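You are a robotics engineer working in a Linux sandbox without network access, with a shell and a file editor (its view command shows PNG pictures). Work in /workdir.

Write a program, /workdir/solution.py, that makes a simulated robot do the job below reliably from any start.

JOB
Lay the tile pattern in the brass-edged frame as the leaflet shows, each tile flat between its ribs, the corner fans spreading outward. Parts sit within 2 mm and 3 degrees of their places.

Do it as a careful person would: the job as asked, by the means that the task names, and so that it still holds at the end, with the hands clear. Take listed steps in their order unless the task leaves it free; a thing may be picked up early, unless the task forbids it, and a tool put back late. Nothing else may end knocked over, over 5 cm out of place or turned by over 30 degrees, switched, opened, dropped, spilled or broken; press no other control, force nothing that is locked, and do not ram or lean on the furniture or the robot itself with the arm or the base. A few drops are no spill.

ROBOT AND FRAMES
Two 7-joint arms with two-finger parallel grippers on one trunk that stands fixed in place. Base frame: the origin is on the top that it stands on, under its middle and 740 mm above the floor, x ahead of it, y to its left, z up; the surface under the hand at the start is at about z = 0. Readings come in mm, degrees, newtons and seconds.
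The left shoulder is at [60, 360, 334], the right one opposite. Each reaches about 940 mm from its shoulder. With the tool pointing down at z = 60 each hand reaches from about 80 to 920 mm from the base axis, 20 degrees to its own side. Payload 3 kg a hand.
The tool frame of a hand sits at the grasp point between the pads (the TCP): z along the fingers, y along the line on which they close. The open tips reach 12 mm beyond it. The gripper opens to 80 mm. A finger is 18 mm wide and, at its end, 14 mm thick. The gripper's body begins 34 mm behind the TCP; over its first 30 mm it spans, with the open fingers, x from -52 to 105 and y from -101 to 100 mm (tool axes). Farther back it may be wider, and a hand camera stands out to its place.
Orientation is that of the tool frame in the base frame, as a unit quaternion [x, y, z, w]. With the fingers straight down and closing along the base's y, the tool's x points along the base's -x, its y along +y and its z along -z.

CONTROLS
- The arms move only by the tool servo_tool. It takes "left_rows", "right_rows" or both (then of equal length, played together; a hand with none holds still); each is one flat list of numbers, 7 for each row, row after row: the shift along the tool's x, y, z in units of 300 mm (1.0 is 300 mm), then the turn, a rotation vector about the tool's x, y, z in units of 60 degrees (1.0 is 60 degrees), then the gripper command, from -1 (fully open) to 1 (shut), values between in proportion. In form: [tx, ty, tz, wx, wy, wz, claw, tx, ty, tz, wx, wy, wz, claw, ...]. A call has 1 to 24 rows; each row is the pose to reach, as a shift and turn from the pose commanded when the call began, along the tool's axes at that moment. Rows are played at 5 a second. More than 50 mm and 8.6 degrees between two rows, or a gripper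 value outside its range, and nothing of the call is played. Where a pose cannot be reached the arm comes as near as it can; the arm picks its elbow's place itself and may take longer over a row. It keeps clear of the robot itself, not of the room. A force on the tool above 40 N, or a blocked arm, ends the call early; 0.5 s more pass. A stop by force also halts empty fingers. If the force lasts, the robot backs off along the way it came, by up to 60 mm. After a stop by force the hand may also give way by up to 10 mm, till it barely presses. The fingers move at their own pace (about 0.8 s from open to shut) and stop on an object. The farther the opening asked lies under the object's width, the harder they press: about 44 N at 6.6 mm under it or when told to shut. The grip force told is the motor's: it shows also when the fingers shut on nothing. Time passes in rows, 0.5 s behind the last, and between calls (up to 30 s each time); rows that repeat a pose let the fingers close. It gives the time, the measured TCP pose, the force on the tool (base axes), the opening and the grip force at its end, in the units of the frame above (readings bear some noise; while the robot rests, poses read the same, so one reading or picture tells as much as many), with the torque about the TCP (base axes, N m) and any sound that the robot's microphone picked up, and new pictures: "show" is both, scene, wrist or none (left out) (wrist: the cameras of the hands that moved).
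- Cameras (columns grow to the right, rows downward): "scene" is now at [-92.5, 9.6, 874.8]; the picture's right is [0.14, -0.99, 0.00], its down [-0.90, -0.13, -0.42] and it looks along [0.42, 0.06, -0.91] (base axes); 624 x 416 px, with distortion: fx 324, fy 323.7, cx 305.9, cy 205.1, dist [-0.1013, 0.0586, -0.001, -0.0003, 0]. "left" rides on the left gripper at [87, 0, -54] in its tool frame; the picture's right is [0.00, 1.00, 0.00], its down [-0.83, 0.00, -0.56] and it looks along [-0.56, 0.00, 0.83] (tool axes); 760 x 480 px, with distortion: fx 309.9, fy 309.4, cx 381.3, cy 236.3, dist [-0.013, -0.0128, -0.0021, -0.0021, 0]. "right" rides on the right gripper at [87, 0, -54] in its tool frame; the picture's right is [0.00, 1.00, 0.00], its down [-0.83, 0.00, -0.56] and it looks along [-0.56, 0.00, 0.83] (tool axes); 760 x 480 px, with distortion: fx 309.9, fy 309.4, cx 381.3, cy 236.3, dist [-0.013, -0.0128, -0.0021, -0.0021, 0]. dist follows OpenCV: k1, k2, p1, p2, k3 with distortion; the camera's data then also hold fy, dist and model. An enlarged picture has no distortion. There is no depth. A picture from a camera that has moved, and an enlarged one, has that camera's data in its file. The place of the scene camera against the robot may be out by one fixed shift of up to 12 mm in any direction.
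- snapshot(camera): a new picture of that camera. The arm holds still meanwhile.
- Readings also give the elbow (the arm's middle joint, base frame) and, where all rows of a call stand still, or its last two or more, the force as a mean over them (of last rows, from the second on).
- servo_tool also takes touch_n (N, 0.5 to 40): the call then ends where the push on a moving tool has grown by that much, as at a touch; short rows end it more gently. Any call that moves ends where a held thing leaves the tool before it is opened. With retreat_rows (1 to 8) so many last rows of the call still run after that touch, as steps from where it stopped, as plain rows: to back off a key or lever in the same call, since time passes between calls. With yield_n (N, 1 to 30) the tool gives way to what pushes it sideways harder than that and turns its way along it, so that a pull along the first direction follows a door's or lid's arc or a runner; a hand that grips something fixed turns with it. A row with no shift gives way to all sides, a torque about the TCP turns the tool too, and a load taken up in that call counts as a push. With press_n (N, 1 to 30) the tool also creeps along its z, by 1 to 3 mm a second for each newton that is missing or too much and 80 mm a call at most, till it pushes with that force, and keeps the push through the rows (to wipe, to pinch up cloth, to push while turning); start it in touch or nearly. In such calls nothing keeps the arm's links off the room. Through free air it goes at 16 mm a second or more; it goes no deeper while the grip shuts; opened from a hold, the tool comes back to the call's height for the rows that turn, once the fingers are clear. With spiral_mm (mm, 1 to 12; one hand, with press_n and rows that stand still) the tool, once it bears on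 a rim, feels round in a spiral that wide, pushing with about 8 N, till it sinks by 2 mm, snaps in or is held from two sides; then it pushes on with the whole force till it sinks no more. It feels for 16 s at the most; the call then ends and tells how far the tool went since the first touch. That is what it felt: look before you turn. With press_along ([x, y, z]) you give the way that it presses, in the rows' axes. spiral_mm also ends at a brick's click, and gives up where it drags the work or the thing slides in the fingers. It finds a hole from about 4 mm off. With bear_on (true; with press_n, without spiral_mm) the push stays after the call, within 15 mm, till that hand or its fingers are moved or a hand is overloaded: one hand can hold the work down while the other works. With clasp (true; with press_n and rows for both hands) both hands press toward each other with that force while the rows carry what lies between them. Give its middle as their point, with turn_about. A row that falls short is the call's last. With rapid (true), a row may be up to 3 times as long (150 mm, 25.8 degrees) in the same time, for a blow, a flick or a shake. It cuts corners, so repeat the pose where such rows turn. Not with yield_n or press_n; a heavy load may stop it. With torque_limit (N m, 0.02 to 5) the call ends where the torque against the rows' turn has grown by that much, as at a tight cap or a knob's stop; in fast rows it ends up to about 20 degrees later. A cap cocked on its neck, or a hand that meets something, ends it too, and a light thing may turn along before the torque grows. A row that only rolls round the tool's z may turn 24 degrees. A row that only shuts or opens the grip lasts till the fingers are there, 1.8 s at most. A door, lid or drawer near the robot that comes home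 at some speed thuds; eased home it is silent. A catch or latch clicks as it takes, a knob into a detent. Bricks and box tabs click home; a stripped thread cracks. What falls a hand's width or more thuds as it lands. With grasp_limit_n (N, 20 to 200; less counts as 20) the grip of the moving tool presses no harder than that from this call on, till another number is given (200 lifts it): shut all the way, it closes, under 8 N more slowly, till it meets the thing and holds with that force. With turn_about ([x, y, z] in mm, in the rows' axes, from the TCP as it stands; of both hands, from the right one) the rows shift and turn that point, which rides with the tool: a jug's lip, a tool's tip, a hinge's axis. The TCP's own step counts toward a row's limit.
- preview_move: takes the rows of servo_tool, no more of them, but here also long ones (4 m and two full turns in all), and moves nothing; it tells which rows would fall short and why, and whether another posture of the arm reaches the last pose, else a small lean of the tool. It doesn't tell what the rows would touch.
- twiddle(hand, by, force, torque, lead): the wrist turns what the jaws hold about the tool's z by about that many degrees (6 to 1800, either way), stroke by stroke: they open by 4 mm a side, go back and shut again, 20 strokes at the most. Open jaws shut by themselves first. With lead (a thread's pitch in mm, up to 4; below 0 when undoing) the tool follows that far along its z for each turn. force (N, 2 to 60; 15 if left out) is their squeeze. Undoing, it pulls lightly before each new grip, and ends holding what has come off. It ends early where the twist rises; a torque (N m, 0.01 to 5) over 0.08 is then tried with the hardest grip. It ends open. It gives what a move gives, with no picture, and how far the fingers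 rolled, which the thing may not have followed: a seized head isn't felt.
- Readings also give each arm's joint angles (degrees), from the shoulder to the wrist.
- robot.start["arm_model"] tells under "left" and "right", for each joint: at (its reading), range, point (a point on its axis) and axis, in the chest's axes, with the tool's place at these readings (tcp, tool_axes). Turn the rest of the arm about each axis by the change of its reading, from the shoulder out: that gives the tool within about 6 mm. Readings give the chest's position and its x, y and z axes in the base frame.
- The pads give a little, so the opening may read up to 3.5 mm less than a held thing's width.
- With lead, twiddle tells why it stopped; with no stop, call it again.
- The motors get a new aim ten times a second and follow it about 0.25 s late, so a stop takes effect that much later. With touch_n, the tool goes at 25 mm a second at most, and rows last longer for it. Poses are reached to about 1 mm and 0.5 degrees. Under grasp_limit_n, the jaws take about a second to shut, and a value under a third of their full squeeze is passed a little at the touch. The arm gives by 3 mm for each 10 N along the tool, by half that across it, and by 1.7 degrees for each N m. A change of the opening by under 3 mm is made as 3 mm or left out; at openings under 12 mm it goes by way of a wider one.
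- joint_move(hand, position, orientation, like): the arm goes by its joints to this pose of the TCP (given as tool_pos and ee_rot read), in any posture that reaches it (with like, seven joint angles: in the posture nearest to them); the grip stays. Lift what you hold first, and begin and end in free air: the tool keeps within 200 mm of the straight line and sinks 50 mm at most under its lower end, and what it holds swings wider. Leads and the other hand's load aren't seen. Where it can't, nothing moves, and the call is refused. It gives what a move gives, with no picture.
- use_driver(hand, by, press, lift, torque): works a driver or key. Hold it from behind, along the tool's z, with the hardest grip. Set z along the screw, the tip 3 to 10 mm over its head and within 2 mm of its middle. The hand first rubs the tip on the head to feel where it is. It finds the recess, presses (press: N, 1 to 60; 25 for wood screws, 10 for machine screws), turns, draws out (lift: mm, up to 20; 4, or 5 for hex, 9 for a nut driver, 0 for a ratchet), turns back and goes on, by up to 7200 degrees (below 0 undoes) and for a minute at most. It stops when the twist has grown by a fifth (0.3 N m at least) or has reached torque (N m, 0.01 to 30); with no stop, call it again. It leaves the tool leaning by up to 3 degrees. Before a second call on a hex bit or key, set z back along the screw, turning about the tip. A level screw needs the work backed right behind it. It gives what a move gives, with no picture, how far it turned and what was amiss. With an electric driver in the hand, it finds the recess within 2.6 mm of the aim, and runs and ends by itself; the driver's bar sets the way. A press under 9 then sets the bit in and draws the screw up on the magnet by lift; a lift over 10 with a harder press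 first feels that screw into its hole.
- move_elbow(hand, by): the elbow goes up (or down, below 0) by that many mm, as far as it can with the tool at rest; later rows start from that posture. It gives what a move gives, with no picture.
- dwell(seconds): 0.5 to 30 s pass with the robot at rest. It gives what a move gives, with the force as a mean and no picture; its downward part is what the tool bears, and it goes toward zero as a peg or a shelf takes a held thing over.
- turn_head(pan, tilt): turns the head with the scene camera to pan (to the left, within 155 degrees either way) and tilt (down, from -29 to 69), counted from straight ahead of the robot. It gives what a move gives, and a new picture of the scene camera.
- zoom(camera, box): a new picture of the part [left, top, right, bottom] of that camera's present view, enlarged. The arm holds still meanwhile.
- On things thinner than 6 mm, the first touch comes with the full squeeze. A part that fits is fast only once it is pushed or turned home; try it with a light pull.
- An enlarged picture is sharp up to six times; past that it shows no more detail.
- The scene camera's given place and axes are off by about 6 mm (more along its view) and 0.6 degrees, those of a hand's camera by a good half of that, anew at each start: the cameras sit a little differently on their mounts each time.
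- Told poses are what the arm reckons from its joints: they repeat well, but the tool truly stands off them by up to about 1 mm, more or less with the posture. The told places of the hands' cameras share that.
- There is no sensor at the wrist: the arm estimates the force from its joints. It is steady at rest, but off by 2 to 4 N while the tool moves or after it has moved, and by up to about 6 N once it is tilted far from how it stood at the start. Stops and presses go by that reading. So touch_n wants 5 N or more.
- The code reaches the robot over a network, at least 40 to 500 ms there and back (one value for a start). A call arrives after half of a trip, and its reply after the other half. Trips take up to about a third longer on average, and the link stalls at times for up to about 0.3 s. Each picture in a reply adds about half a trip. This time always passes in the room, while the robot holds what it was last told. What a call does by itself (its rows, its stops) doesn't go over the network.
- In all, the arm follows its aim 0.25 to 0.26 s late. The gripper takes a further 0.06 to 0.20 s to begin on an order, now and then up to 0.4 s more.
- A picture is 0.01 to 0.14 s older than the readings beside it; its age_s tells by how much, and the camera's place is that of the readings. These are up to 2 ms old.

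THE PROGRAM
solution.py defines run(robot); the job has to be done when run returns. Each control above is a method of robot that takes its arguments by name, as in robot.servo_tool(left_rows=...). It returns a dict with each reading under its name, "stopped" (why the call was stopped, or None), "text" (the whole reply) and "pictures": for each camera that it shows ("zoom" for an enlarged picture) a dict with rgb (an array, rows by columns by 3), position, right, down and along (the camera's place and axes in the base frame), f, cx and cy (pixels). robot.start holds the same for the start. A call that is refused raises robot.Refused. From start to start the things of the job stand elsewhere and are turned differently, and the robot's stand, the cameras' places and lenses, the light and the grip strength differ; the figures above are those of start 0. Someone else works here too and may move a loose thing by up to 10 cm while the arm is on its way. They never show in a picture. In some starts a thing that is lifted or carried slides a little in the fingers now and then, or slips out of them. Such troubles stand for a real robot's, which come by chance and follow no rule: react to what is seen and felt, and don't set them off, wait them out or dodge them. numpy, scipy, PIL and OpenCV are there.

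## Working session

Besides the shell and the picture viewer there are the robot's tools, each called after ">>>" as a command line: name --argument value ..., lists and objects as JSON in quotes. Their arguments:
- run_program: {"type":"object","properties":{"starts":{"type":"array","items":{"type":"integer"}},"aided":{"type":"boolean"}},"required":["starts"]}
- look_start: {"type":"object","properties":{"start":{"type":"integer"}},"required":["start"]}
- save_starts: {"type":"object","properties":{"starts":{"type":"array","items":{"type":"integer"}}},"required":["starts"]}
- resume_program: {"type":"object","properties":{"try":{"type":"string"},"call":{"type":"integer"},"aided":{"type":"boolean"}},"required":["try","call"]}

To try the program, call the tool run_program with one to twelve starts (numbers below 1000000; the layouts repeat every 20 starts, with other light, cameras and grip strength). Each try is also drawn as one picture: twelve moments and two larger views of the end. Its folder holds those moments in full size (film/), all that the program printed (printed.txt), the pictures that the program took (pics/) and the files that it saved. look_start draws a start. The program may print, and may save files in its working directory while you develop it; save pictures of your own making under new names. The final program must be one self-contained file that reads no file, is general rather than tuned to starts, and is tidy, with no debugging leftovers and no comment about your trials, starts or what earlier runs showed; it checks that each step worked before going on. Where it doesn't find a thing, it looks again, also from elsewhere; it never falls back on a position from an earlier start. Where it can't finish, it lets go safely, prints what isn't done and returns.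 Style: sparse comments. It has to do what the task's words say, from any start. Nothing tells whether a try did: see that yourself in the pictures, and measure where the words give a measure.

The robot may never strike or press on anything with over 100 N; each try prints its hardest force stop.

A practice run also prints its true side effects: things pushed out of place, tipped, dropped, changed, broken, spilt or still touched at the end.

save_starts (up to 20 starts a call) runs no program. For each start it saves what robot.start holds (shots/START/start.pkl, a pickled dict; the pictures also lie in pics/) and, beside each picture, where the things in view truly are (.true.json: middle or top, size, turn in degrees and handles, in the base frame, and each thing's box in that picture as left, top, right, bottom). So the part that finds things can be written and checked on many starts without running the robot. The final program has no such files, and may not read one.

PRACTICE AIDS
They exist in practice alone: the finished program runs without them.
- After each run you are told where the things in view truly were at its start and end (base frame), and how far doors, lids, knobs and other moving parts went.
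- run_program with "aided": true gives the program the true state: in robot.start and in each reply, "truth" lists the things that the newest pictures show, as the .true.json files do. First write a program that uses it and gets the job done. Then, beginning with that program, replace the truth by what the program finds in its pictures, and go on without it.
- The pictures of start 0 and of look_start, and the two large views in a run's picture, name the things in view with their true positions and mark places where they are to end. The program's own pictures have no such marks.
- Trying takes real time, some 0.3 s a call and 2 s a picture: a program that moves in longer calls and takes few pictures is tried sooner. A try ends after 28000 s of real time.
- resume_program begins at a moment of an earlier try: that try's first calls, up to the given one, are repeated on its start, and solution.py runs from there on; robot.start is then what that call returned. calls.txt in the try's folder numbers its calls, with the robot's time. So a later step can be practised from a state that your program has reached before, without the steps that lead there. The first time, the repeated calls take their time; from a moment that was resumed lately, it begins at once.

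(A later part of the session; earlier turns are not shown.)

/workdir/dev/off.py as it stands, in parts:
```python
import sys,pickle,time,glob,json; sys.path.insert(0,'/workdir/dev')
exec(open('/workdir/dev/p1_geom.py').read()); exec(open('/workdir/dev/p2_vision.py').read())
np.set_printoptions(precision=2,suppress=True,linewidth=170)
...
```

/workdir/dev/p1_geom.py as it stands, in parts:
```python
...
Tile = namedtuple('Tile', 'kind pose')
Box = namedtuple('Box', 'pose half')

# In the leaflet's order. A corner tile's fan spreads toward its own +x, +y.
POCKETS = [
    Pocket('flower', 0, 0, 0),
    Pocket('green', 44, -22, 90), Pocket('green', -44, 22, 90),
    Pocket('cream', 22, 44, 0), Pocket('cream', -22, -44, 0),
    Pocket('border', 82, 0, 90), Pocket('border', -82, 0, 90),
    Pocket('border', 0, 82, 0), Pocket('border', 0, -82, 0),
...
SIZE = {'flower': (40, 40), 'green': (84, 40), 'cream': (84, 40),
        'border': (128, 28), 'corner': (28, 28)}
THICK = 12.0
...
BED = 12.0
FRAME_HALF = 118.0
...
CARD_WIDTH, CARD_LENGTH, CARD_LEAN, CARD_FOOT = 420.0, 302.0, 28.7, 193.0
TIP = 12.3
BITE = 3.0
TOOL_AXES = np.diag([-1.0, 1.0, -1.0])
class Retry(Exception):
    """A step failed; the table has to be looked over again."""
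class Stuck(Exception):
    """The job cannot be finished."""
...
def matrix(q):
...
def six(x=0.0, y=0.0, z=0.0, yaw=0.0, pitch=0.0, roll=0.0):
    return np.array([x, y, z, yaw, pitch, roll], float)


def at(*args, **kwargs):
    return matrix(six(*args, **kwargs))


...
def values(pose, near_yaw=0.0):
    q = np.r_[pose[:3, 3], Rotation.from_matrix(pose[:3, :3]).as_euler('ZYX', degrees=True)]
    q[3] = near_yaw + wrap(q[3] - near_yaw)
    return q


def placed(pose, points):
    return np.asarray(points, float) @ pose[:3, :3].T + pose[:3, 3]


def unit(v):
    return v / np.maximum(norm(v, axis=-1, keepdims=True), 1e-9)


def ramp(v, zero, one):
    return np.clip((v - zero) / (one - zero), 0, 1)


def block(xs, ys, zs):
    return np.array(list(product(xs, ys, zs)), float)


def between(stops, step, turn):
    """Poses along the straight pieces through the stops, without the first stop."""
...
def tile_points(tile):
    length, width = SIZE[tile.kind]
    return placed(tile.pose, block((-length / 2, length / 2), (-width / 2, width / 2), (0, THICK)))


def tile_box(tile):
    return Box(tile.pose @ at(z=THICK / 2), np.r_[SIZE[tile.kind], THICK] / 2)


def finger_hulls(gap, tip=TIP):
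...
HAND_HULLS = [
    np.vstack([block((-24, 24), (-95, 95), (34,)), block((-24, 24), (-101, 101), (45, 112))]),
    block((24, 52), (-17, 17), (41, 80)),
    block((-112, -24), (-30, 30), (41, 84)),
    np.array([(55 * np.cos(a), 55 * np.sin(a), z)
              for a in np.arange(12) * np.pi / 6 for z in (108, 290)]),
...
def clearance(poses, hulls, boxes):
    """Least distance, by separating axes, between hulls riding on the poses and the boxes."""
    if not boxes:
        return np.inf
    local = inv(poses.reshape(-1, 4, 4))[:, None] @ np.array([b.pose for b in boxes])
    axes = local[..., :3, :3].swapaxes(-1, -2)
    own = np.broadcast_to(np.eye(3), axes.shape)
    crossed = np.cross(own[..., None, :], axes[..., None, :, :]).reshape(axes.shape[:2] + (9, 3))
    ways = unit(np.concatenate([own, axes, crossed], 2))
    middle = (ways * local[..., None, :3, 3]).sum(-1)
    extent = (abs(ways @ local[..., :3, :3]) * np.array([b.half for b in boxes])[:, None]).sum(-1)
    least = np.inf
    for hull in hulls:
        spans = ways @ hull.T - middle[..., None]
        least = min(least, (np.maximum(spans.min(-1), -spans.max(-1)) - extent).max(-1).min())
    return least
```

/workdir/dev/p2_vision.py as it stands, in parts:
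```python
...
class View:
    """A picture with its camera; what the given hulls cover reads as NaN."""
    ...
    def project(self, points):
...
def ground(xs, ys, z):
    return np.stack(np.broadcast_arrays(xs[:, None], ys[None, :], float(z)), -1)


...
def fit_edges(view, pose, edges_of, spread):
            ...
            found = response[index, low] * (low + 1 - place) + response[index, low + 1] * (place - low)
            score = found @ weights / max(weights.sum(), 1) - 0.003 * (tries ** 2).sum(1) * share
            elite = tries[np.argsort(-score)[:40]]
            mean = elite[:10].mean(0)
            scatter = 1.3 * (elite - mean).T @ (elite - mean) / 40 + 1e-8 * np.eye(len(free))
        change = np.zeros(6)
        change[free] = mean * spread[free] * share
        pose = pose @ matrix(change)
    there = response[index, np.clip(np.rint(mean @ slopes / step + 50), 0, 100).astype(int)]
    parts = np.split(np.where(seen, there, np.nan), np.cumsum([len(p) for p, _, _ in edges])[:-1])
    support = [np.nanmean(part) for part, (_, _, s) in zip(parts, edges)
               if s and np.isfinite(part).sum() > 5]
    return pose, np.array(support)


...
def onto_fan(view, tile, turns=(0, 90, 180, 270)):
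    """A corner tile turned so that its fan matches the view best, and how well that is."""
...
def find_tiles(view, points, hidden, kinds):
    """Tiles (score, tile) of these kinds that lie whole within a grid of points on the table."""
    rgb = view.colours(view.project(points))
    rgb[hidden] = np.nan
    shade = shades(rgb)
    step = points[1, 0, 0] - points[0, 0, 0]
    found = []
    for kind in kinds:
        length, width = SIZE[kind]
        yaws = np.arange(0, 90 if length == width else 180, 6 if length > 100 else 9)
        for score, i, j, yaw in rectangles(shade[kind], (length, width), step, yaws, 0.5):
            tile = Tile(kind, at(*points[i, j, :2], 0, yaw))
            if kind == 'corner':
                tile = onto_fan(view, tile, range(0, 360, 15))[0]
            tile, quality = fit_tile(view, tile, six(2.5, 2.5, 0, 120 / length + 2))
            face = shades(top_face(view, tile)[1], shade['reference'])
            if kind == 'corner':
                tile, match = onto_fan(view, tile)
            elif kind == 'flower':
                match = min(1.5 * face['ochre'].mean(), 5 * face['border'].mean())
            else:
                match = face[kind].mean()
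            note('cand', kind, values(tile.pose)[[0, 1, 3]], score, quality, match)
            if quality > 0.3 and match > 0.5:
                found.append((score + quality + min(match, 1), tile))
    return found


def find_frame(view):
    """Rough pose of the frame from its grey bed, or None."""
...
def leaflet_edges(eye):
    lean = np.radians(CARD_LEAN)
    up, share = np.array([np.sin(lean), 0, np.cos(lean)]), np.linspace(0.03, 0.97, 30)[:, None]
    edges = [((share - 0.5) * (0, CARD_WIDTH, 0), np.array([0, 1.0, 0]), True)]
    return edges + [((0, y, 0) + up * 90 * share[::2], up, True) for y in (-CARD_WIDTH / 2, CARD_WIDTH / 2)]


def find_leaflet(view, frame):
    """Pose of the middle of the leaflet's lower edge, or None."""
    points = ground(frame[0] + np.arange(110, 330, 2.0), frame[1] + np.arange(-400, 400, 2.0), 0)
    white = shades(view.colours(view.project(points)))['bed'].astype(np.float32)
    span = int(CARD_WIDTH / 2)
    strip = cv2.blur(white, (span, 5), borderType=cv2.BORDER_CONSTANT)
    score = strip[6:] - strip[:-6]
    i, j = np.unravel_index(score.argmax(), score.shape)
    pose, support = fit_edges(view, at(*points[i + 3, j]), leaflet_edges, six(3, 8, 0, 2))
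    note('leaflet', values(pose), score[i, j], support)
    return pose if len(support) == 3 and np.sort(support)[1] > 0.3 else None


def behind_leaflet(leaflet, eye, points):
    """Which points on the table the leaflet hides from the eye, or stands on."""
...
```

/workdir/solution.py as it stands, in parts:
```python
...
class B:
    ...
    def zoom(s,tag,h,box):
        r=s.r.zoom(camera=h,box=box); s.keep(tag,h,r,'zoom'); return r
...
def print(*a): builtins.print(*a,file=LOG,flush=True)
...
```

```bash
cd /workdir; python3 - <<'E'
s=open('dev/p2_vision.py').read()
s=s.replace("""    there = response[index, np.clip(np.rint(mean @ slopes / step + 50), 0, 100).astype(int)]
""","""    there = np.rint(mean @ slopes / step + 50).astype(int)[:, None] + np.arange(-3, 4)
    there = response[index[:, None], np.clip(there, 0, 100)].max(1)
""")
s=s.replace("""    edges = [((share - 0.5) * (0, CARD_WIDTH, 0), np.array([0, 1.0, 0]), True)]
    return edges + [((0, y, 0) + up * 90 * share[::2], up, True) for y in (-CARD_WIDTH / 2, CARD_WIDTH / 2)]
""","""    edges = [(CARD_EDGE + (share - 0.5) * (0, CARD_WIDTH, 0), np.array([0, 1.0, 0]), True)]
    return edges + [(CARD_EDGE + (0, y, 0) + up * 90 * share[::2], up, True)
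                    for y in (-CARD_WIDTH / 2, CARD_WIDTH / 2)]
""")
s=s.replace("frame[1] + np.arange(-400, 400, 2.0), 0)","frame[1] + np.arange(-400, 400, 2.0), CARD_EDGE[2])").replace("at(*points[i + 3, j]), leaflet","at(*points[i + 3, j, :2]), leaflet")
s=s.replace("quality > 0.3 and","quality > 0.35 and")
open('dev/p2_vision.py','w').write(s)
s=open('dev/p1_geom.py').read()
s=s.replace("TIP = 12.3\n","CARD_EDGE = np.array([0.7, 0, 5.2])\nTIP = 12.3\n")
s=s.replace('''    """Least distance, by separating axes, between hulls riding on the poses and the boxes."""
    if not boxes:
        return np.inf
''','''    """For each pose the least distance, by separating axes, from its hulls to the boxes."""
''')
s=s.replace("least = min(least, (np.maximum(spans.min(-1), -spans.max(-1)) - extent).max(-1).min())","least = np.minimum(least, (np.maximum(spans.min(-1), -spans.max(-1)) - extent).max(-1).min(-1))")
s=s.replace("Box = namedtuple('Box', 'pose half')\n","Box = namedtuple('Box', 'pose half')\nGrasp = namedtuple('Grasp', 'cost arm tile pose opening')\n")
open('dev/p1_geom.py','w').write(s)
E
cat > dev/p3_arm.py <<'E'

# Arms

def zoom_box(view, points):
    """A box of the picture's shape around the points, within the picture."""
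    size = np.array(view.rgb.shape[1::-1], float)
    pixels = np.clip(view.project(points), 0, size)
    low, high = pixels.min(0), pixels.max(0)
    half = size / 2 * np.clip(((high - low) / size).max(), 0.2, 1)
    middle = np.clip((low + high) / 2, half, size - half)
    return [int(round(v)) for v in np.r_[middle - half, middle + half]]


def tip_depth(pitch):
    """How far the lowest corner of a fingertip lies under the grasp point."""
    return TIP * np.cos(np.radians(pitch)) + 9 * abs(np.sin(np.radians(pitch)))


def backed_off(q, distance):
    return q + np.r_[distance * matrix(q)[:3, 2], 0, 0, 0]


class Arm:
    def __init__(self, robot, name):
        self.robot, self.name, self.side = robot, name, 1 if name == 'left' else -1
        model = robot.start['arm_model'][name]
        self.shoulder = np.add(model['point'][1], robot.start['chest position'])
        self.roll_range = model['range'][6]
        self.parking = six(200, 700 * self.side, 300, 70 * self.side)
        self.read(robot.start)
        self.aim, self.opening = self.pose.copy(), 80.0
        self.lens = View(robot.start['pictures'][name], np.eye(4))
        self.camera = inv(matrix(self.pose)) @ self.lens.told
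        self.mount, self.frame, self.table_z = six(), None, 0.0
        self.held = None

    def read(self, reply):
        pose = at(*reply[self.name + '_tool_pos'])
        pose[:3, :3] = Rotation.from_quat(reply[self.name + '_ee_rot']).as_matrix() @ TOOL_AXES
        roll = reply[self.name + '_joint angles'][6]
        self.pose = values(pose, self.bearing(pose[:3, 3]) + self.side * roll)
        self.gap = reply[self.name + '_finger_gap']

    def bearing(self, points):
        away = points - self.shoulder
        return np.degrees(np.arctan2(away[..., 1], away[..., 0]))

    def slack(self, path):
        """Rough margin of the elbow (mm) and of the wrist's roll (degrees) along a path."""
        path = np.atleast_2d(path)
        up = matrix(path)[:, :3, 2]
        flange = path[:, :3] + 210 * up - self.shoulder
        wrist = flange - 88 * unit(flange - up * (flange * up).sum(1, keepdims=True))
        span = norm(wrist, axis=1)
        roll = self.side * (path[:, 3] - self.bearing(flange + self.shoulder))
        return np.min([span - 216, 708 - span, roll - self.roll_range[0] - 4, self.roll_range[1] - 4 - roll])

    def rows(self, path):
        steps = inv(matrix(self.aim)) @ matrix(path)
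        turns = Rotation.from_matrix(steps[:, :3, :3]).as_rotvec(degrees=True)
        claw = np.full((len(path), 1), 1 - self.opening / 40)
        rows = np.hstack([steps[:, :3, 3] @ TOOL_AXES / 300, turns @ TOOL_AXES / 60, claw])
        return {self.name + '_rows': rows.ravel().tolist()}

    def reaches(self, stops):
        """Whether the robot expects to get through these poses from where the hand is."""
        for step in (80, 130, 200, 400, 1000):
            path = between([self.aim, *stops], step, 20 + step / 10)
            if len(path) <= 24:
                break
        reply = self.robot.preview_move(**self.rows(path[:24]))
        return not any('fall short' in key for key in reply)

    def play(self, path, **options):
        """Run the poses as rows; returns why the move ended early, if it did."""
        for first in range(0, len(path), 20):
            part = path[first:first + 20]
            reply = self.robot.servo_tool(**self.rows(np.vstack([part, part[-1]])), show='none', **options)
            self.read(reply)
            lag = part[-1] - self.pose
            if reply['stopped'] or abs(lag).max() > 6:
                self.aim = self.pose.copy()
                return reply['stopped'] or 'the arm fell short'
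            self.aim = self.pose + np.clip(lag, -0.6, 0.6)
        return None

    def go(self, *stops, opening=None):
        if opening is not None:
            self.opening = opening
        stopped = self.play(between([self.aim, *stops], 25 if self.held else 42, 7))
        if stopped:
            raise Retry(f'the {self.name} arm stopped: {stopped}')

    def settle(self, goal, within=0.25):
        """Go to a pose and trim away what the joints' friction leaves."""
        self.go(goal)
        for _ in range(5):
            error = goal - self.pose
            if (abs(error) < within * np.array([1, 1, 1.6, 0.7, 2, 2])).all():
                break
            self.go(self.aim + 0.8 * error)

    def feel(self, goal, expected_z, force=6.0):
        """Move toward the goal until something is touched; returns the height of the touch."""
        for _ in range(3):
            start = self.aim
            share = np.clip((start[2] - expected_z - 3) / (start[2] - goal[2]), 0, 1)
            near = start + share * (goal - start)
            path = np.vstack([between([start, near], 3.5, 5), between([near, goal], 1, 5)])
            before = self.pose[2]
            stopped = self.play(path, touch_n=force)
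            if not stopped:
                return None
            if self.pose[2] < expected_z + 1 or before - self.pose[2] < 0.7:
                break
        return self.pose[2]

    def grip(self, opening):
        self.opening = opening
        self.play(np.tile(self.aim, (3, 1)))

    def look(self, points=None):
        """A view from the hand's camera, enlarged around the points if any are given."""
        hand, mount = matrix(self.pose), matrix(self.mount)
        if points is None:
            picture = self.robot.snapshot(camera=self.name)['pictures'][self.name]
        else:
            self.lens.pose = hand @ self.camera @ mount
            picture = self.robot.zoom(camera=self.name, box=zoom_box(self.lens, points))['pictures']['zoom']
        spare = 0.3 if self.frame is not None else 5
        hulls = [placed(hand, hull + spare * np.sign(hull - hull.mean(0)))
                 for hull in finger_hulls(self.gap, 9.3)]
        return View(picture, mount, hulls)

E
cat > dev/p4_job.py <<'E'

# The job

class Job:
    def __init__(self, robot):
        self.robot = robot
        self.arms = [Arm(robot, 'left'), Arm(robot, 'right')]
        self.head, self.head_mount = None, six()
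        self.frame, self.leaflet = None, None
        self.loose, self.laid, self.failed = [], [], []

    # Getting about

    def room(self):
        lean = self.leaflet @ at(pitch=CARD_LEAN)
        return [Box(lean @ at(2, 0, CARD_LENGTH / 2), (2, CARD_WIDTH / 2, CARD_LENGTH / 2)),
                Box(self.leaflet @ at(CARD_FOOT / 2, 0, 3), (CARD_FOOT / 2, CARD_WIDTH / 2, 3)),
                Box(matrix(self.frame) @ at(555, 0, 290), (200, 1500, 30))]

    def own_body(self):
        bases = [Box(at(arm.shoulder[0] - 20, arm.shoulder[1], 200), (95, 100, 200)) for arm in self.arms]
        return bases + [Box(at(z=450), (45, 45, 450))]

    def on_table(self, without=None):
        boxes = [tile_box(tile) for tile in self.loose if tile is not without]
        return boxes + [Box(matrix(self.frame) @ at(z=5), (FRAME_HALF, FRAME_HALF, 5)),
                        Box(matrix(self.frame) @ at(z=12), (101, 101, 12))]

    def route(self, arm, start, goal, opening=50):
        """Stops that lead from start to goal within reach and clear of the room, or None."""
        hulls, boxes = HAND_HULLS + finger_hulls(opening), self.room() + self.own_body()
        ends = clearance(matrix([start, goal]), hulls, boxes)
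        least_slack = min(8, arm.slack([start, goal])) - 1
        rng = np.random.default_rng(0)
        options = [[start, goal]]
        for count in (1, 2) * 200:
            vias = start + np.sort(rng.uniform(-0.2, 1.2, (count, 1)).clip(0, 1), 0) * (goal - start)
            vias[:, :2] += rng.normal(0, rng.uniform(30, 160), (count, 2))
            options.append([start, *vias, goal])
        for stops in sorted(options, key=lambda s: norm(np.diff(s, axis=0)[:, :3], axis=1).sum()):
            path = between(stops, 15, 8)
            if arm.slack(path) < least_slack:
                continue
            wanted = np.min([ends[0] + 0.1 * norm(path - start, axis=1),
                             ends[1] + 0.1 * norm(path - goal, axis=1)], 0).clip(None, 20) - 1
            if all((clearance(matrix(path[k::4]), hulls, boxes) > wanted[k::4]).all()
                   for k in range(min(4, len(path)))):
                return stops[1:]
        return None

    def travel(self, arm, goal, opening=None):
        stops = self.route(arm, arm.aim, goal)
        if stops is None:
            raise Retry(f'no free way for the {arm.name} arm')
        arm.go(*stops, opening=opening)

    def park(self, *arms):
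        for arm in arms:
            if abs(arm.pose - arm.parking).max() > 10:
                if arm.pose[2] < 55:
                    arm.go(backed_off(arm.aim, 70 - arm.pose[2]))
                self.travel(arm, arm.parking)

    def make_way_for(self, arm):
        self.park(*[other for other in self.arms if other is not arm])

    def can_look_from(self, arm, q):
        hulls = HAND_HULLS + finger_hulls(0)
        if arm.slack(q) < 0 or clearance(matrix(q), hulls, self.room())[0] < 15:
            return False
        stops = self.route(arm, arm.aim, q)
        return stops is not None and arm.reaches(stops)

    # Finding things

    def scene(self, points=None):
        if points is None:
            picture = self.robot.snapshot(camera='scene')['pictures']['scene']
        else:
            self.head.pose = self.head.told @ matrix(self.head_mount)
            picture = self.robot.zoom(camera='scene', box=zoom_box(self.head, points))['pictures']['zoom']
        return View(picture, matrix(self.head_mount))

    def frame_points(self, spare):
        return placed(matrix(self.frame), block((-spare, spare), (-spare, spare), (0, BED + THICK)))

    def prepare(self):
        for arm in self.arms:
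            drawn_back = six(400, arm.pose[1], max(arm.pose[2], 320))
            arm.go(drawn_back, six(380, 480 * arm.side, 300, 30 * arm.side), arm.parking, opening=0)
        for pan, tilt in ((0, 65), (0, 55), (25, 62), (-25, 62)):
            self.head = View(self.robot.turn_head(pan=pan, tilt=tilt)['pictures']['scene'], np.eye(4))
            self.frame = find_frame(self.head)
            self.leaflet = None if self.frame is None else find_leaflet(self.head, self.frame)
            if self.leaflet is not None:
                break
        else:
            raise Stuck('the frame and its leaflet were not found')
        close_up = self.scene(self.frame_points(200))
        self.frame = rough = calibrate([close_up], six(), self.frame, six(), six(10, 10, 0, 3), (5, 3, 2))[1]
        for arm in self.arms:
            self.make_way_for(arm)
            self.calibrate_arm(arm)
            self.frame = np.mean([a.frame for a in self.arms if a.frame is not None], 0)
            shift = six(*(self.frame - rough)[:3] @ close_up.told[:3, :3])
            self.head_mount = calibrate([close_up], shift, self.frame, six(9, 9, 9, 0.6, 0.6, 0.6),
                                        six(), (4, 3, 2))[0]
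            self.head.pose = self.head.told @ matrix(self.head_mount)
            self.update_leaflet(self.head)

    def update_leaflet(self, view):
        leaflet = find_leaflet(view, self.frame)
        if leaflet is not None:
            self.leaflet = leaflet

    def calibrate_arm(self, arm):
        """Learn the camera's mount and the frame's pose and height as this arm reckons them."""
        side, views = arm.side, []
        spots = [(-10, 0, 160, 0, 25), (-20, 0, 65, 0), (50, -70, 80, 0), (50, 70, 80, 0),
                 (30, 50 * side, 80, -90 * side), (-60, 50 * side, 80, -90 * side),
                 (0, -30 * side, 65, -90 * side), (-60, -70, 80, -180 * side),
                 (-60, 70, 80, -180 * side), (-10, 0, 65, -180 * side)]
        for spot in spots:
            q = self.frame + six(*spot)
            if self.can_look_from(arm, q):
                self.travel(arm, q)
                views.append(arm.look())
        frame = find_frame(views[0]) if len(views) > 3 else None
        if frame is None:
            frame = self.frame
        frame = calibrate(views[:1], six(), frame, six(), six(10, 10, 0, 3), (8, 5, 3))[1]
        arm.mount, arm.frame, good = calibrate(views, six(), frame, six(4, 4, 4, 0.5, 0.5, 0.5),
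                                               six(10, 10, 0, 3), (8, 5, 3, 1.5))
        if not good:
            raise Stuck(f'the {arm.name} camera does not make out the brass edge')
        above = arm.frame + six(z=60, yaw=-90 * side)
        self.travel(arm, above)
        touch = arm.feel(above - six(z=42), BED + TIP)
        note('bed', arm.name, touch)
        if touch is not None and abs(touch - BED - TIP) < 3:
            arm.table_z = touch - BED - TIP
        arm.go(above)

    def missing(self):
        """Kinds of which fewer loose tiles are known than the pattern still needs."""
        return [kind for kind in SIZE if sum(t.kind == kind for t in self.loose)
                < sum(p.kind == kind for p in POCKETS if p not in self.laid)]

    def scan(self, view, xs, ys):
        points = ground(np.arange(*xs, 2.0), np.arange(*ys, 2.0), 7)
        hidden = behind_leaflet(self.leaflet, view.pose[:3, 3], points)
        hidden |= abs(placed(inv(matrix(self.frame)), points)[..., :2]).max(-1) < 104
        for _, tile in sorted(find_tiles(view, points, hidden, self.missing()), key=lambda f: -f[0]):
            if not self.loose or clearance(tile.pose, [tile_points(Tile(tile.kind, np.eye(4)))],
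                                           [tile_box(t) for t in self.loose])[0] > -4:
                self.loose.append(tile)

    def survey(self):
        """Find every tile that is not laid yet: by the head's camera, then by the hands'."""
        self.park(*self.arms)
        self.loose = []
        x, y = self.frame[:2]
        self.update_leaflet(self.scene(block((x - 130, x + 350), (y - 300, y + 300), (0,))))
        for ys in ((y - 260, y + 260), (y + 110, y + 660), (y - 660, y - 110)):
            self.scan(self.scene(block((70, x + 350), ys, (0,))), (40, x + 355), (ys[0] - 60, ys[1] + 60))
        for spot in range(5):
            for arm in self.arms:
                if not self.missing():
                    return
                s = arm.side
                q = [six(380, 300 * s, 190, 0, 30), six(x + 180, y + 400 * s, 190, 0, 20),
                     six(380, 530 * s, 190, 20 * s, 30), six(300, 90 * s, 190, -30 * s, 30),
                     six(x - 10, y, 190, 0, 25)][spot]
                self.make_way_for(arm)
                if self.can_look_from(arm, q):
                    self.travel(arm, q, opening=0)
                    self.scan(arm.look(), (max(40, q[0] - 320), min(x + 355, q[0] + 260)), (q[1] - 340, q[1] + 340))

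    # Planning

    def grasps(self, tile, pitches):
        """The ways to pinch a loose tile that keep the hand clear, with a cost for each."""
        length, width = SIZE[tile.kind]
        x, y, _, yaw = values(tile.pose)[:4]
        room, around, body = self.room(), self.on_table(tile), self.own_body()
        shifts = (0, -2, 2) if length == width else np.array([0, -1, 1, -2, 2]) * length / 12
        found = []
        for arm, turn, pitch, shift in product(self.arms, range(-360, 361, 90 if length == width else 180),
                                               pitches, shifts):
            q = six(*placed(tile.pose, at(yaw=turn)[:3, 0] * shift)[:2], tip_depth(pitch), yaw + turn, pitch)
            line = np.array([backed_off(q, d) for d in (0, 20, 40, 62)])
            slack = arm.slack(line)
            if slack < 0 or any(a is arm and norm(q - p) < 6 for a, p in self.failed):
                continue
            hulls = HAND_HULLS + finger_hulls(width + 10)
            free = clearance(matrix(line), hulls, room).min()
            if free < 5:
                continue
            for play in (10, 6):
                snug = clearance(matrix(line[:2]), HAND_HULLS + finger_hulls(width + play), around).min()
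                if snug > 3:
                    break
            if snug > 0.5:
                cramped = ramp(clearance(matrix(line), hulls, body).min(), 40, -10)
                cost = (150 / free + 20 / snug + 60 / (slack + 3) + 30 * cramped + (10 - play)
                        + 40 * abs(shift) / length + 0.3 * abs(pitch) + norm(q[:2] - arm.shoulder[:2]) / 100)
                found.append(Grasp(cost, arm, tile, q, width + play))
        return found

    def pocket_pose(self, arm, pocket):
        return matrix(arm.frame) @ at(pocket.x, pocket.y, BED + arm.table_z, pocket.yaw)

    def placings(self, grasp, pocket):
        """Costs, tile poses and hand poses with which a grasped tile goes into the pocket."""
        arm, tile = grasp.arm, grasp.tile
        in_hand = inv(matrix(grasp.pose + six(z=THICK - BITE))) @ tile.pose
        step = {'corner': 360, 'flower': 90}.get(tile.kind, 180)
        for turn in range(0, 360, step):
            target = self.pocket_pose(arm, pocket) @ at(yaw=turn)
            q = values(target @ at(z=BITE) @ inv(in_hand), arm.bearing(target[:3, 3]) - 45 * arm.side)
            slack, free = arm.slack(q), clearance(matrix(q), HAND_HULLS, self.room())[0]
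            if slack > 0 and free > -2:
                yield 40 / (free + 4) + 60 / (slack + 3) + abs(q[3] - grasp.pose[3]) / 60, target, q

    def direct_plans(self, tiles, pockets):
        return sorted(((grasp.cost + cost, grasp, pocket, target, q)
                       for tile in tiles for grasp in self.grasps(tile, (0,)) for pocket in pockets
                       for cost, target, q in self.placings(grasp, pocket)), key=lambda plan: plan[0])

    def feasible(self, grasp, goal):
        """Whether the arm gets to the grasp and on to the goal; failures are remembered."""
        arm, hover, over = grasp.arm, backed_off(grasp.pose, 62), backed_off(goal, 30)
        if any(a is arm and norm(grasp.pose - p) < 6 for a, p in self.failed):
            return False
        self.make_way_for(arm)
        there, onward = self.route(arm, arm.aim, hover), self.route(arm, hover, over)
        if there is None or not arm.reaches([*there, grasp.pose]):
            self.failed.append((arm, grasp.pose))
            return False
        return onward is not None and arm.reaches([*there, *onward, goal])

    def spare_spots(self, arm, tile, q):
        """Hand poses, nearest first, that put a tile held at q where it can be taken for laying."""
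        in_hand = inv(matrix(q)) @ tile.pose
        pockets = [p for p in POCKETS if p.kind == tile.kind and p not in self.laid]
        x, y = self.frame[:2]
        spots = [six(sx, y + sy, q[2], q[3] + turn, *q[4:]) for sx, sy, turn in
                 product(np.arange(190, x + 70, 25), np.arange(-400, 401, 25), (0, -45, 45, -90, 90))]
        room, around = self.room() + self.own_body(), self.on_table(tile)
        shape = [tile_points(Tile(tile.kind, in_hand))]
        spots = np.array([s for s in spots if norm(s[:2] - q[:2]) > 25])
        spots = spots[clearance(matrix(spots), shape, around + room) > 26]
        for spot in sorted(spots, key=lambda s: norm((s - q)[:4]) + norm(s[:2] - (x, y))):
            if (arm.slack([spot, backed_off(spot, 62)]) > 10
                    and clearance(matrix(spot), HAND_HULLS, room)[0] > 20
                    and clearance(matrix(spot), HAND_HULLS + finger_hulls(50), around)[0] > 5):
                moved = Tile(tile.kind, matrix(spot) @ in_hand)
                known, self.loose = self.loose, [t for t in self.loose if t is not tile]
                plans = self.direct_plans([moved], pockets[:1])
                self.loose = known
                if plans and plans[0][0] < 30:
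                    yield spot

    # Handling

    def pick(self, grasp, bite):
        """Take a tile by the top of its sides and measure how it sits in the hand."""
        arm, tile = grasp.arm, grasp.tile
        length, width = SIZE[tile.kind]
        self.travel(arm, backed_off(grasp.pose, 62), opening=grasp.opening)
        view = arm.look(placed(tile.pose, block((-length / 2 - 25, length / 2 + 25), (-45, 45), (0, THICK))))
        seen, quality = fit_tile(view, tile, six(4, 4, 0, 3))
        seen, quality = fit_tile(view, seen, six(1.5, 1.5, 0, 1.5))
        note('hover', tile.kind, values(inv(tile.pose) @ seen.pose), quality)
        if quality < 0.35 or tile.kind == 'corner' and norm(onto_fan(view, seen)[0].pose - seen.pose) > 0.1:
            raise Retry(f'the {tile.kind} tile is not where it was')
        q = values(seen.pose @ inv(tile.pose) @ matrix(grasp.pose), grasp.pose[3]) + six(z=arm.table_z)
        arm.settle(backed_off(q, 22), 0.6)
        touch = arm.feel(backed_off(q, -4), q[2])
        note('table', touch and touch - q[2])
        if touch is None or touch > q[2] + 2.5:
            arm.go(backed_off(q, 62))
            raise Retry('something is in the way of the fingers')
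        table_z = arm.table_z + touch - q[2]
        q[2] = touch + THICK - bite
        arm.settle(q, 0.35)
        arm.grip(0)
        if abs(arm.gap - width) > 4:
            arm.grip(min(80, grasp.opening + 10))
            arm.go(backed_off(q, 50))
            raise Retry(f'the fingers missed the {tile.kind} tile')
        self.loose = [t for t in self.loose if t is not tile]
        hand = matrix(arm.pose)
        guess = values(inv(at(*arm.pose[:2], 0, arm.pose[3])) @ seen.pose)
        guess = at(*arm.pose[:2], table_z, arm.pose[3]) @ at(guess[0], 0, 0, 90 * round(guess[3] / 90))
        arm.held = Tile(tile.kind, inv(hand) @ guess)
        note('grip', arm.gap, values(arm.held.pose))
        self.measure(arm, six(0.8, 0.6, 0.5, 0.5))
        arm.go(backed_off(arm.aim, 40))
        self.check_grip(arm)

    def check_grip(self, arm):
        if arm.gap < SIZE[arm.held.kind][1] - 4:
            raise Retry(f'the {arm.held.kind} tile slipped out')

    def measure(self, arm, spread):
        """Update the held tile's pose in the hand from a picture; returns the fit's quality."""
        hand = matrix(arm.pose)
        tile = Tile(arm.held.kind, hand @ arm.held.pose)
        points = tile_points(tile)
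        view = arm.look(points + 7 * np.sign(points - points.mean(0)))
        seen, quality = fit_tile(view, tile, spread)
        note('held', values(inv(hand) @ seen.pose), quality)
        if quality > 0.3:
            arm.held = Tile(tile.kind, inv(hand) @ seen.pose)
        return quality

    def set_down(self, arm, q):
        self.travel(arm, backed_off(q, 40))
        self.check_grip(arm)
        arm.feel(backed_off(q, -6), q[2])
        tile = Tile(arm.held.kind, matrix(arm.pose) @ arm.held.pose)
        arm.held = None
        arm.grip(SIZE[tile.kind][1] + 12)
        arm.go(backed_off(arm.aim, 55))
        x, y, _, yaw = values(tile.pose)[:4]
        self.loose.append(Tile(tile.kind, at(x, y, 0, yaw)))

    def lay(self, arm, pocket, target, yaw):
        """Lower the held tile between the ribs, let go of it and press it home."""
        def hand_for(height):
            return values(target @ at(z=height) @ inv(arm.held.pose), yaw)

        level = arm.table_z + BED + THICK + TIP
        self.travel(arm, hand_for(26))
        arm.go(hand_for(17))
        self.check_grip(arm)
        self.measure(arm, six(1.5, 1, 1.5, 1, 2, 2))
        arm.go(hand_for(14))
        arm.settle(hand_for(8))
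        note('aim', hand_for(8) - arm.pose)
        touch = arm.feel(arm.aim - six(z=11), max(level, hand_for(0)[2]))
        note('down', touch and touch - level, hand_for(0)[2] - level, (hand_for(0) - arm.pose)[[0, 1, 3]])
        arm.held = None
        arm.grip(SIZE[pocket.kind][1] + 8)
        arm.go(arm.aim + six(z=12))
        over = six(*target[:2, 3], level + 10, yaw)
        arm.go(over, opening=0)
        arm.grip(0)
        touch = arm.feel(over - six(z=14), level, 8)
        note('press', touch and touch - level)
        arm.go(over + six(z=30))
        arm.look()
        self.laid.append(pocket)

    def lay_next(self):
        kind = next(p.kind for p in POCKETS if p not in self.laid)
        pockets = [p for p in POCKETS if p.kind == kind and p not in self.laid]
        tiles = [t for t in self.loose if t.kind == kind]
        if not tiles:
            raise Retry(f'no {kind} tile is in sight')
        for cost, grasp, pocket, target, q in self.direct_plans(tiles, pockets)[:40]:
            if self.feasible(grasp, q):
                note('PLAN', pocket, grasp.arm.name, grasp.pose, q[3], cost)
                self.pick(grasp, BITE)
                return self.lay(grasp.arm, pocket, target, q[3])
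        awkward = [g for tile in tiles for g in self.grasps(tile, (0, 10, -10, 20, -20, 30, 40))]
        for grasp in sorted(awkward, key=lambda g: g.cost)[:40]:
            spot = next(self.spare_spots(grasp.arm, grasp.tile, grasp.pose + six(z=2)), None)
            if spot is not None and self.feasible(grasp, spot):
                note('RELAY', kind, grasp.arm.name, grasp.pose, spot, grasp.cost)
                self.pick(grasp, THICK - 2)
                return self.set_down(grasp.arm, spot)
        raise Stuck(f'no way to take a {kind} tile')

    def work(self):
        self.prepare()
        self.survey()
        for _ in range(20):
            if len(self.laid) == len(POCKETS):
                break
            try:
                self.lay_next()
            except Retry as trouble:
                note('RETRY', trouble)
                for arm in self.arms:
                    if arm.held:
                        arm.look()
                        arm.held = None
                        arm.grip(60)
                self.survey()
        self.park(*self.arms)
        self.scene(self.frame_points(130))


def run(robot):
    job = Job(robot)
    try:
        job.work()
    except (Stuck, Retry) as trouble:
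        print('Not finished:', trouble)
E
cat > dev/hook.py <<'E'


# ---- development hook ----
import pickle as _pk, time as _tm, traceback as _tb
np.set_printoptions(precision=2, suppress=True, linewidth=200)
_LOG = open('log.txt', 'w'); _REC = []; _N = [0]; _T0 = _tm.process_time()
def note(*a):
    print(_N[0], *[round(float(x), 2) if isinstance(x, (float, np.floating)) else x for x in a], file=_LOG, flush=True)
class _Proxy:
    def __init__(s, r): s._r = r; s.start = r.start; s.Refused = r.Refused
    def __getattr__(s, name):
        f = getattr(s._r, name)
        def call(**kw):
            r = f(**kw); _N[0] += 1
            for p in r.get('pictures', {}).values(): p['_n'] = _N[0]
            if name == 'preview_move':
                for k in r:
                    if 'fall short' in k: note('  preview', str(r[k])[:230])
            if r.get('stopped') and 'touch_n' not in kw or r.get('stopped') and 'touch' not in r['stopped']: note('  STOP', r['stopped'][:200])
            for k in r:
                if 'sound' in k or 'heard' in k: note('  SOUND', r[k])
            _REC.append(('call', _N[0], name, {k: v for k, v in kw.items() if 'rows' not in k}, {k: v for k, v in r.items() if k != 'pictures'}))
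            return r
        return call
_vi = View.__init__
def _vinit(s, picture, mount, hulls=()):
    _vi(s, picture, mount, hulls); s._src = ({k: v for k, v in picture.items() if k != 'rgb'}, mount, hulls)
View.__init__ = _vinit
_ft = fit_tile
def fit_tile(view, tile, spread):
    r = _ft(view, tile, spread)
    import sys
    _REC.append(('fit', _N[0], sys._getframe(1).f_code.co_name, view._src, tuple(tile), spread, tuple(r[0]), r[1])); return r
_cal = calibrate
def calibrate(views, *a):
    r = _cal(views, *a); _REC.append(('cal', _N[0], [v._src for v in views], a, r)); return r
_run = run
def run(robot):
    try: _run(_Proxy(robot))
    except Exception: note(_tb.format_exc()); print(_tb.format_exc()[-400:])
    note('END cpu', _tm.process_time() - _T0); _pk.dump(_REC, open('rec.pkl', 'wb'))
E
cat > dev/build.sh <<'E'
#!/bin/bash
cd /workdir; cat dev/p1_geom.py dev/p2_vision.py dev/p3_arm.py dev/p4_job.py dev/hook.py > solution.py; python3 -m py_compile solution.py && rm -rf __pycache__
E
chmod +x dev/build.sh; dev/build.sh
```

```text
(no output)
```

>>> run_program --starts '[3]'

```text
start 3: the program ran to its end; ended at 615 s after 482 calls; force stops 0; side effects: none; picture: runs/011_start3/film.png
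truly, at the start (base frame, mm): flower tile middle [473.0, 253.0, 6.0], turned -91.0 degrees; oblong tile middle [294.0, 182.0, 6.0], turned -70.0 degrees; border tile middle [358.0, 307.0, 6.0], turned 12.0 degrees; corner tile middle [511.0, -173.0, 6.0], turned -74.0 degrees; oblong tile middle [304.0, -196.0, 6.0], turned -149.0 degrees; border tile middle [314.0, 375.0, 6.0], turned -174.0 degrees; corner tile middle [517.0, -285.0, 6.0], turned -13.0 degrees; oblong tile middle [410.0, -254.0, 6.0], turned -106.0 degrees; border tile middle [317.0, -353.0, 6.0], turned 1.0 degrees; corner tile middle [619.0, 275.0, 6.0], turned -109.0 degrees; oblong tile middle [413.0, 208.0, 6.0], turned -93.0 degrees; border tile middle [399.0, -403.0, 6.0], turned 1.0 degrees; corner tile middle [597.0, -294.0, 6.0], turned 67.0 degrees; leaflet middle [654.0, 0.0, 133.0], turned -90.0 degrees
truly, at the end (base frame, mm): flower tile middle [406.0, -1.0, 18.0], turned -90.0 degrees; oblong tile middle [449.0, -23.0, 18.0], turned -90.0 degrees; border tile middle [324.0, 0.0, 18.0], turned 90.0 degrees; corner tile middle [511.0, -173.0, 6.0], turned -74.0 degrees; oblong tile middle [428.0, 43.0, 18.0], turned -180.0 degrees; border tile middle [488.0, 1.0, 18.0], turned -90.0 degrees; corner tile middle [486.0, -81.0, 18.0], turned -90.0 degrees; oblong tile middle [362.0, 22.0, 18.0], turned -90.0 degrees; border tile middle [405.0, 81.0, 18.0], turned 0.0 degrees; corner tile middle [619.0, 275.0, 6.0], turned -109.0 degrees; oblong tile middle [383.0, -44.0, 18.0], turned 0.0 degrees; border tile middle [405.0, -82.0, 18.0], turned 0.0 degrees; corner tile middle [597.0, -294.0, 6.0], turned 67.0 degrees
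```

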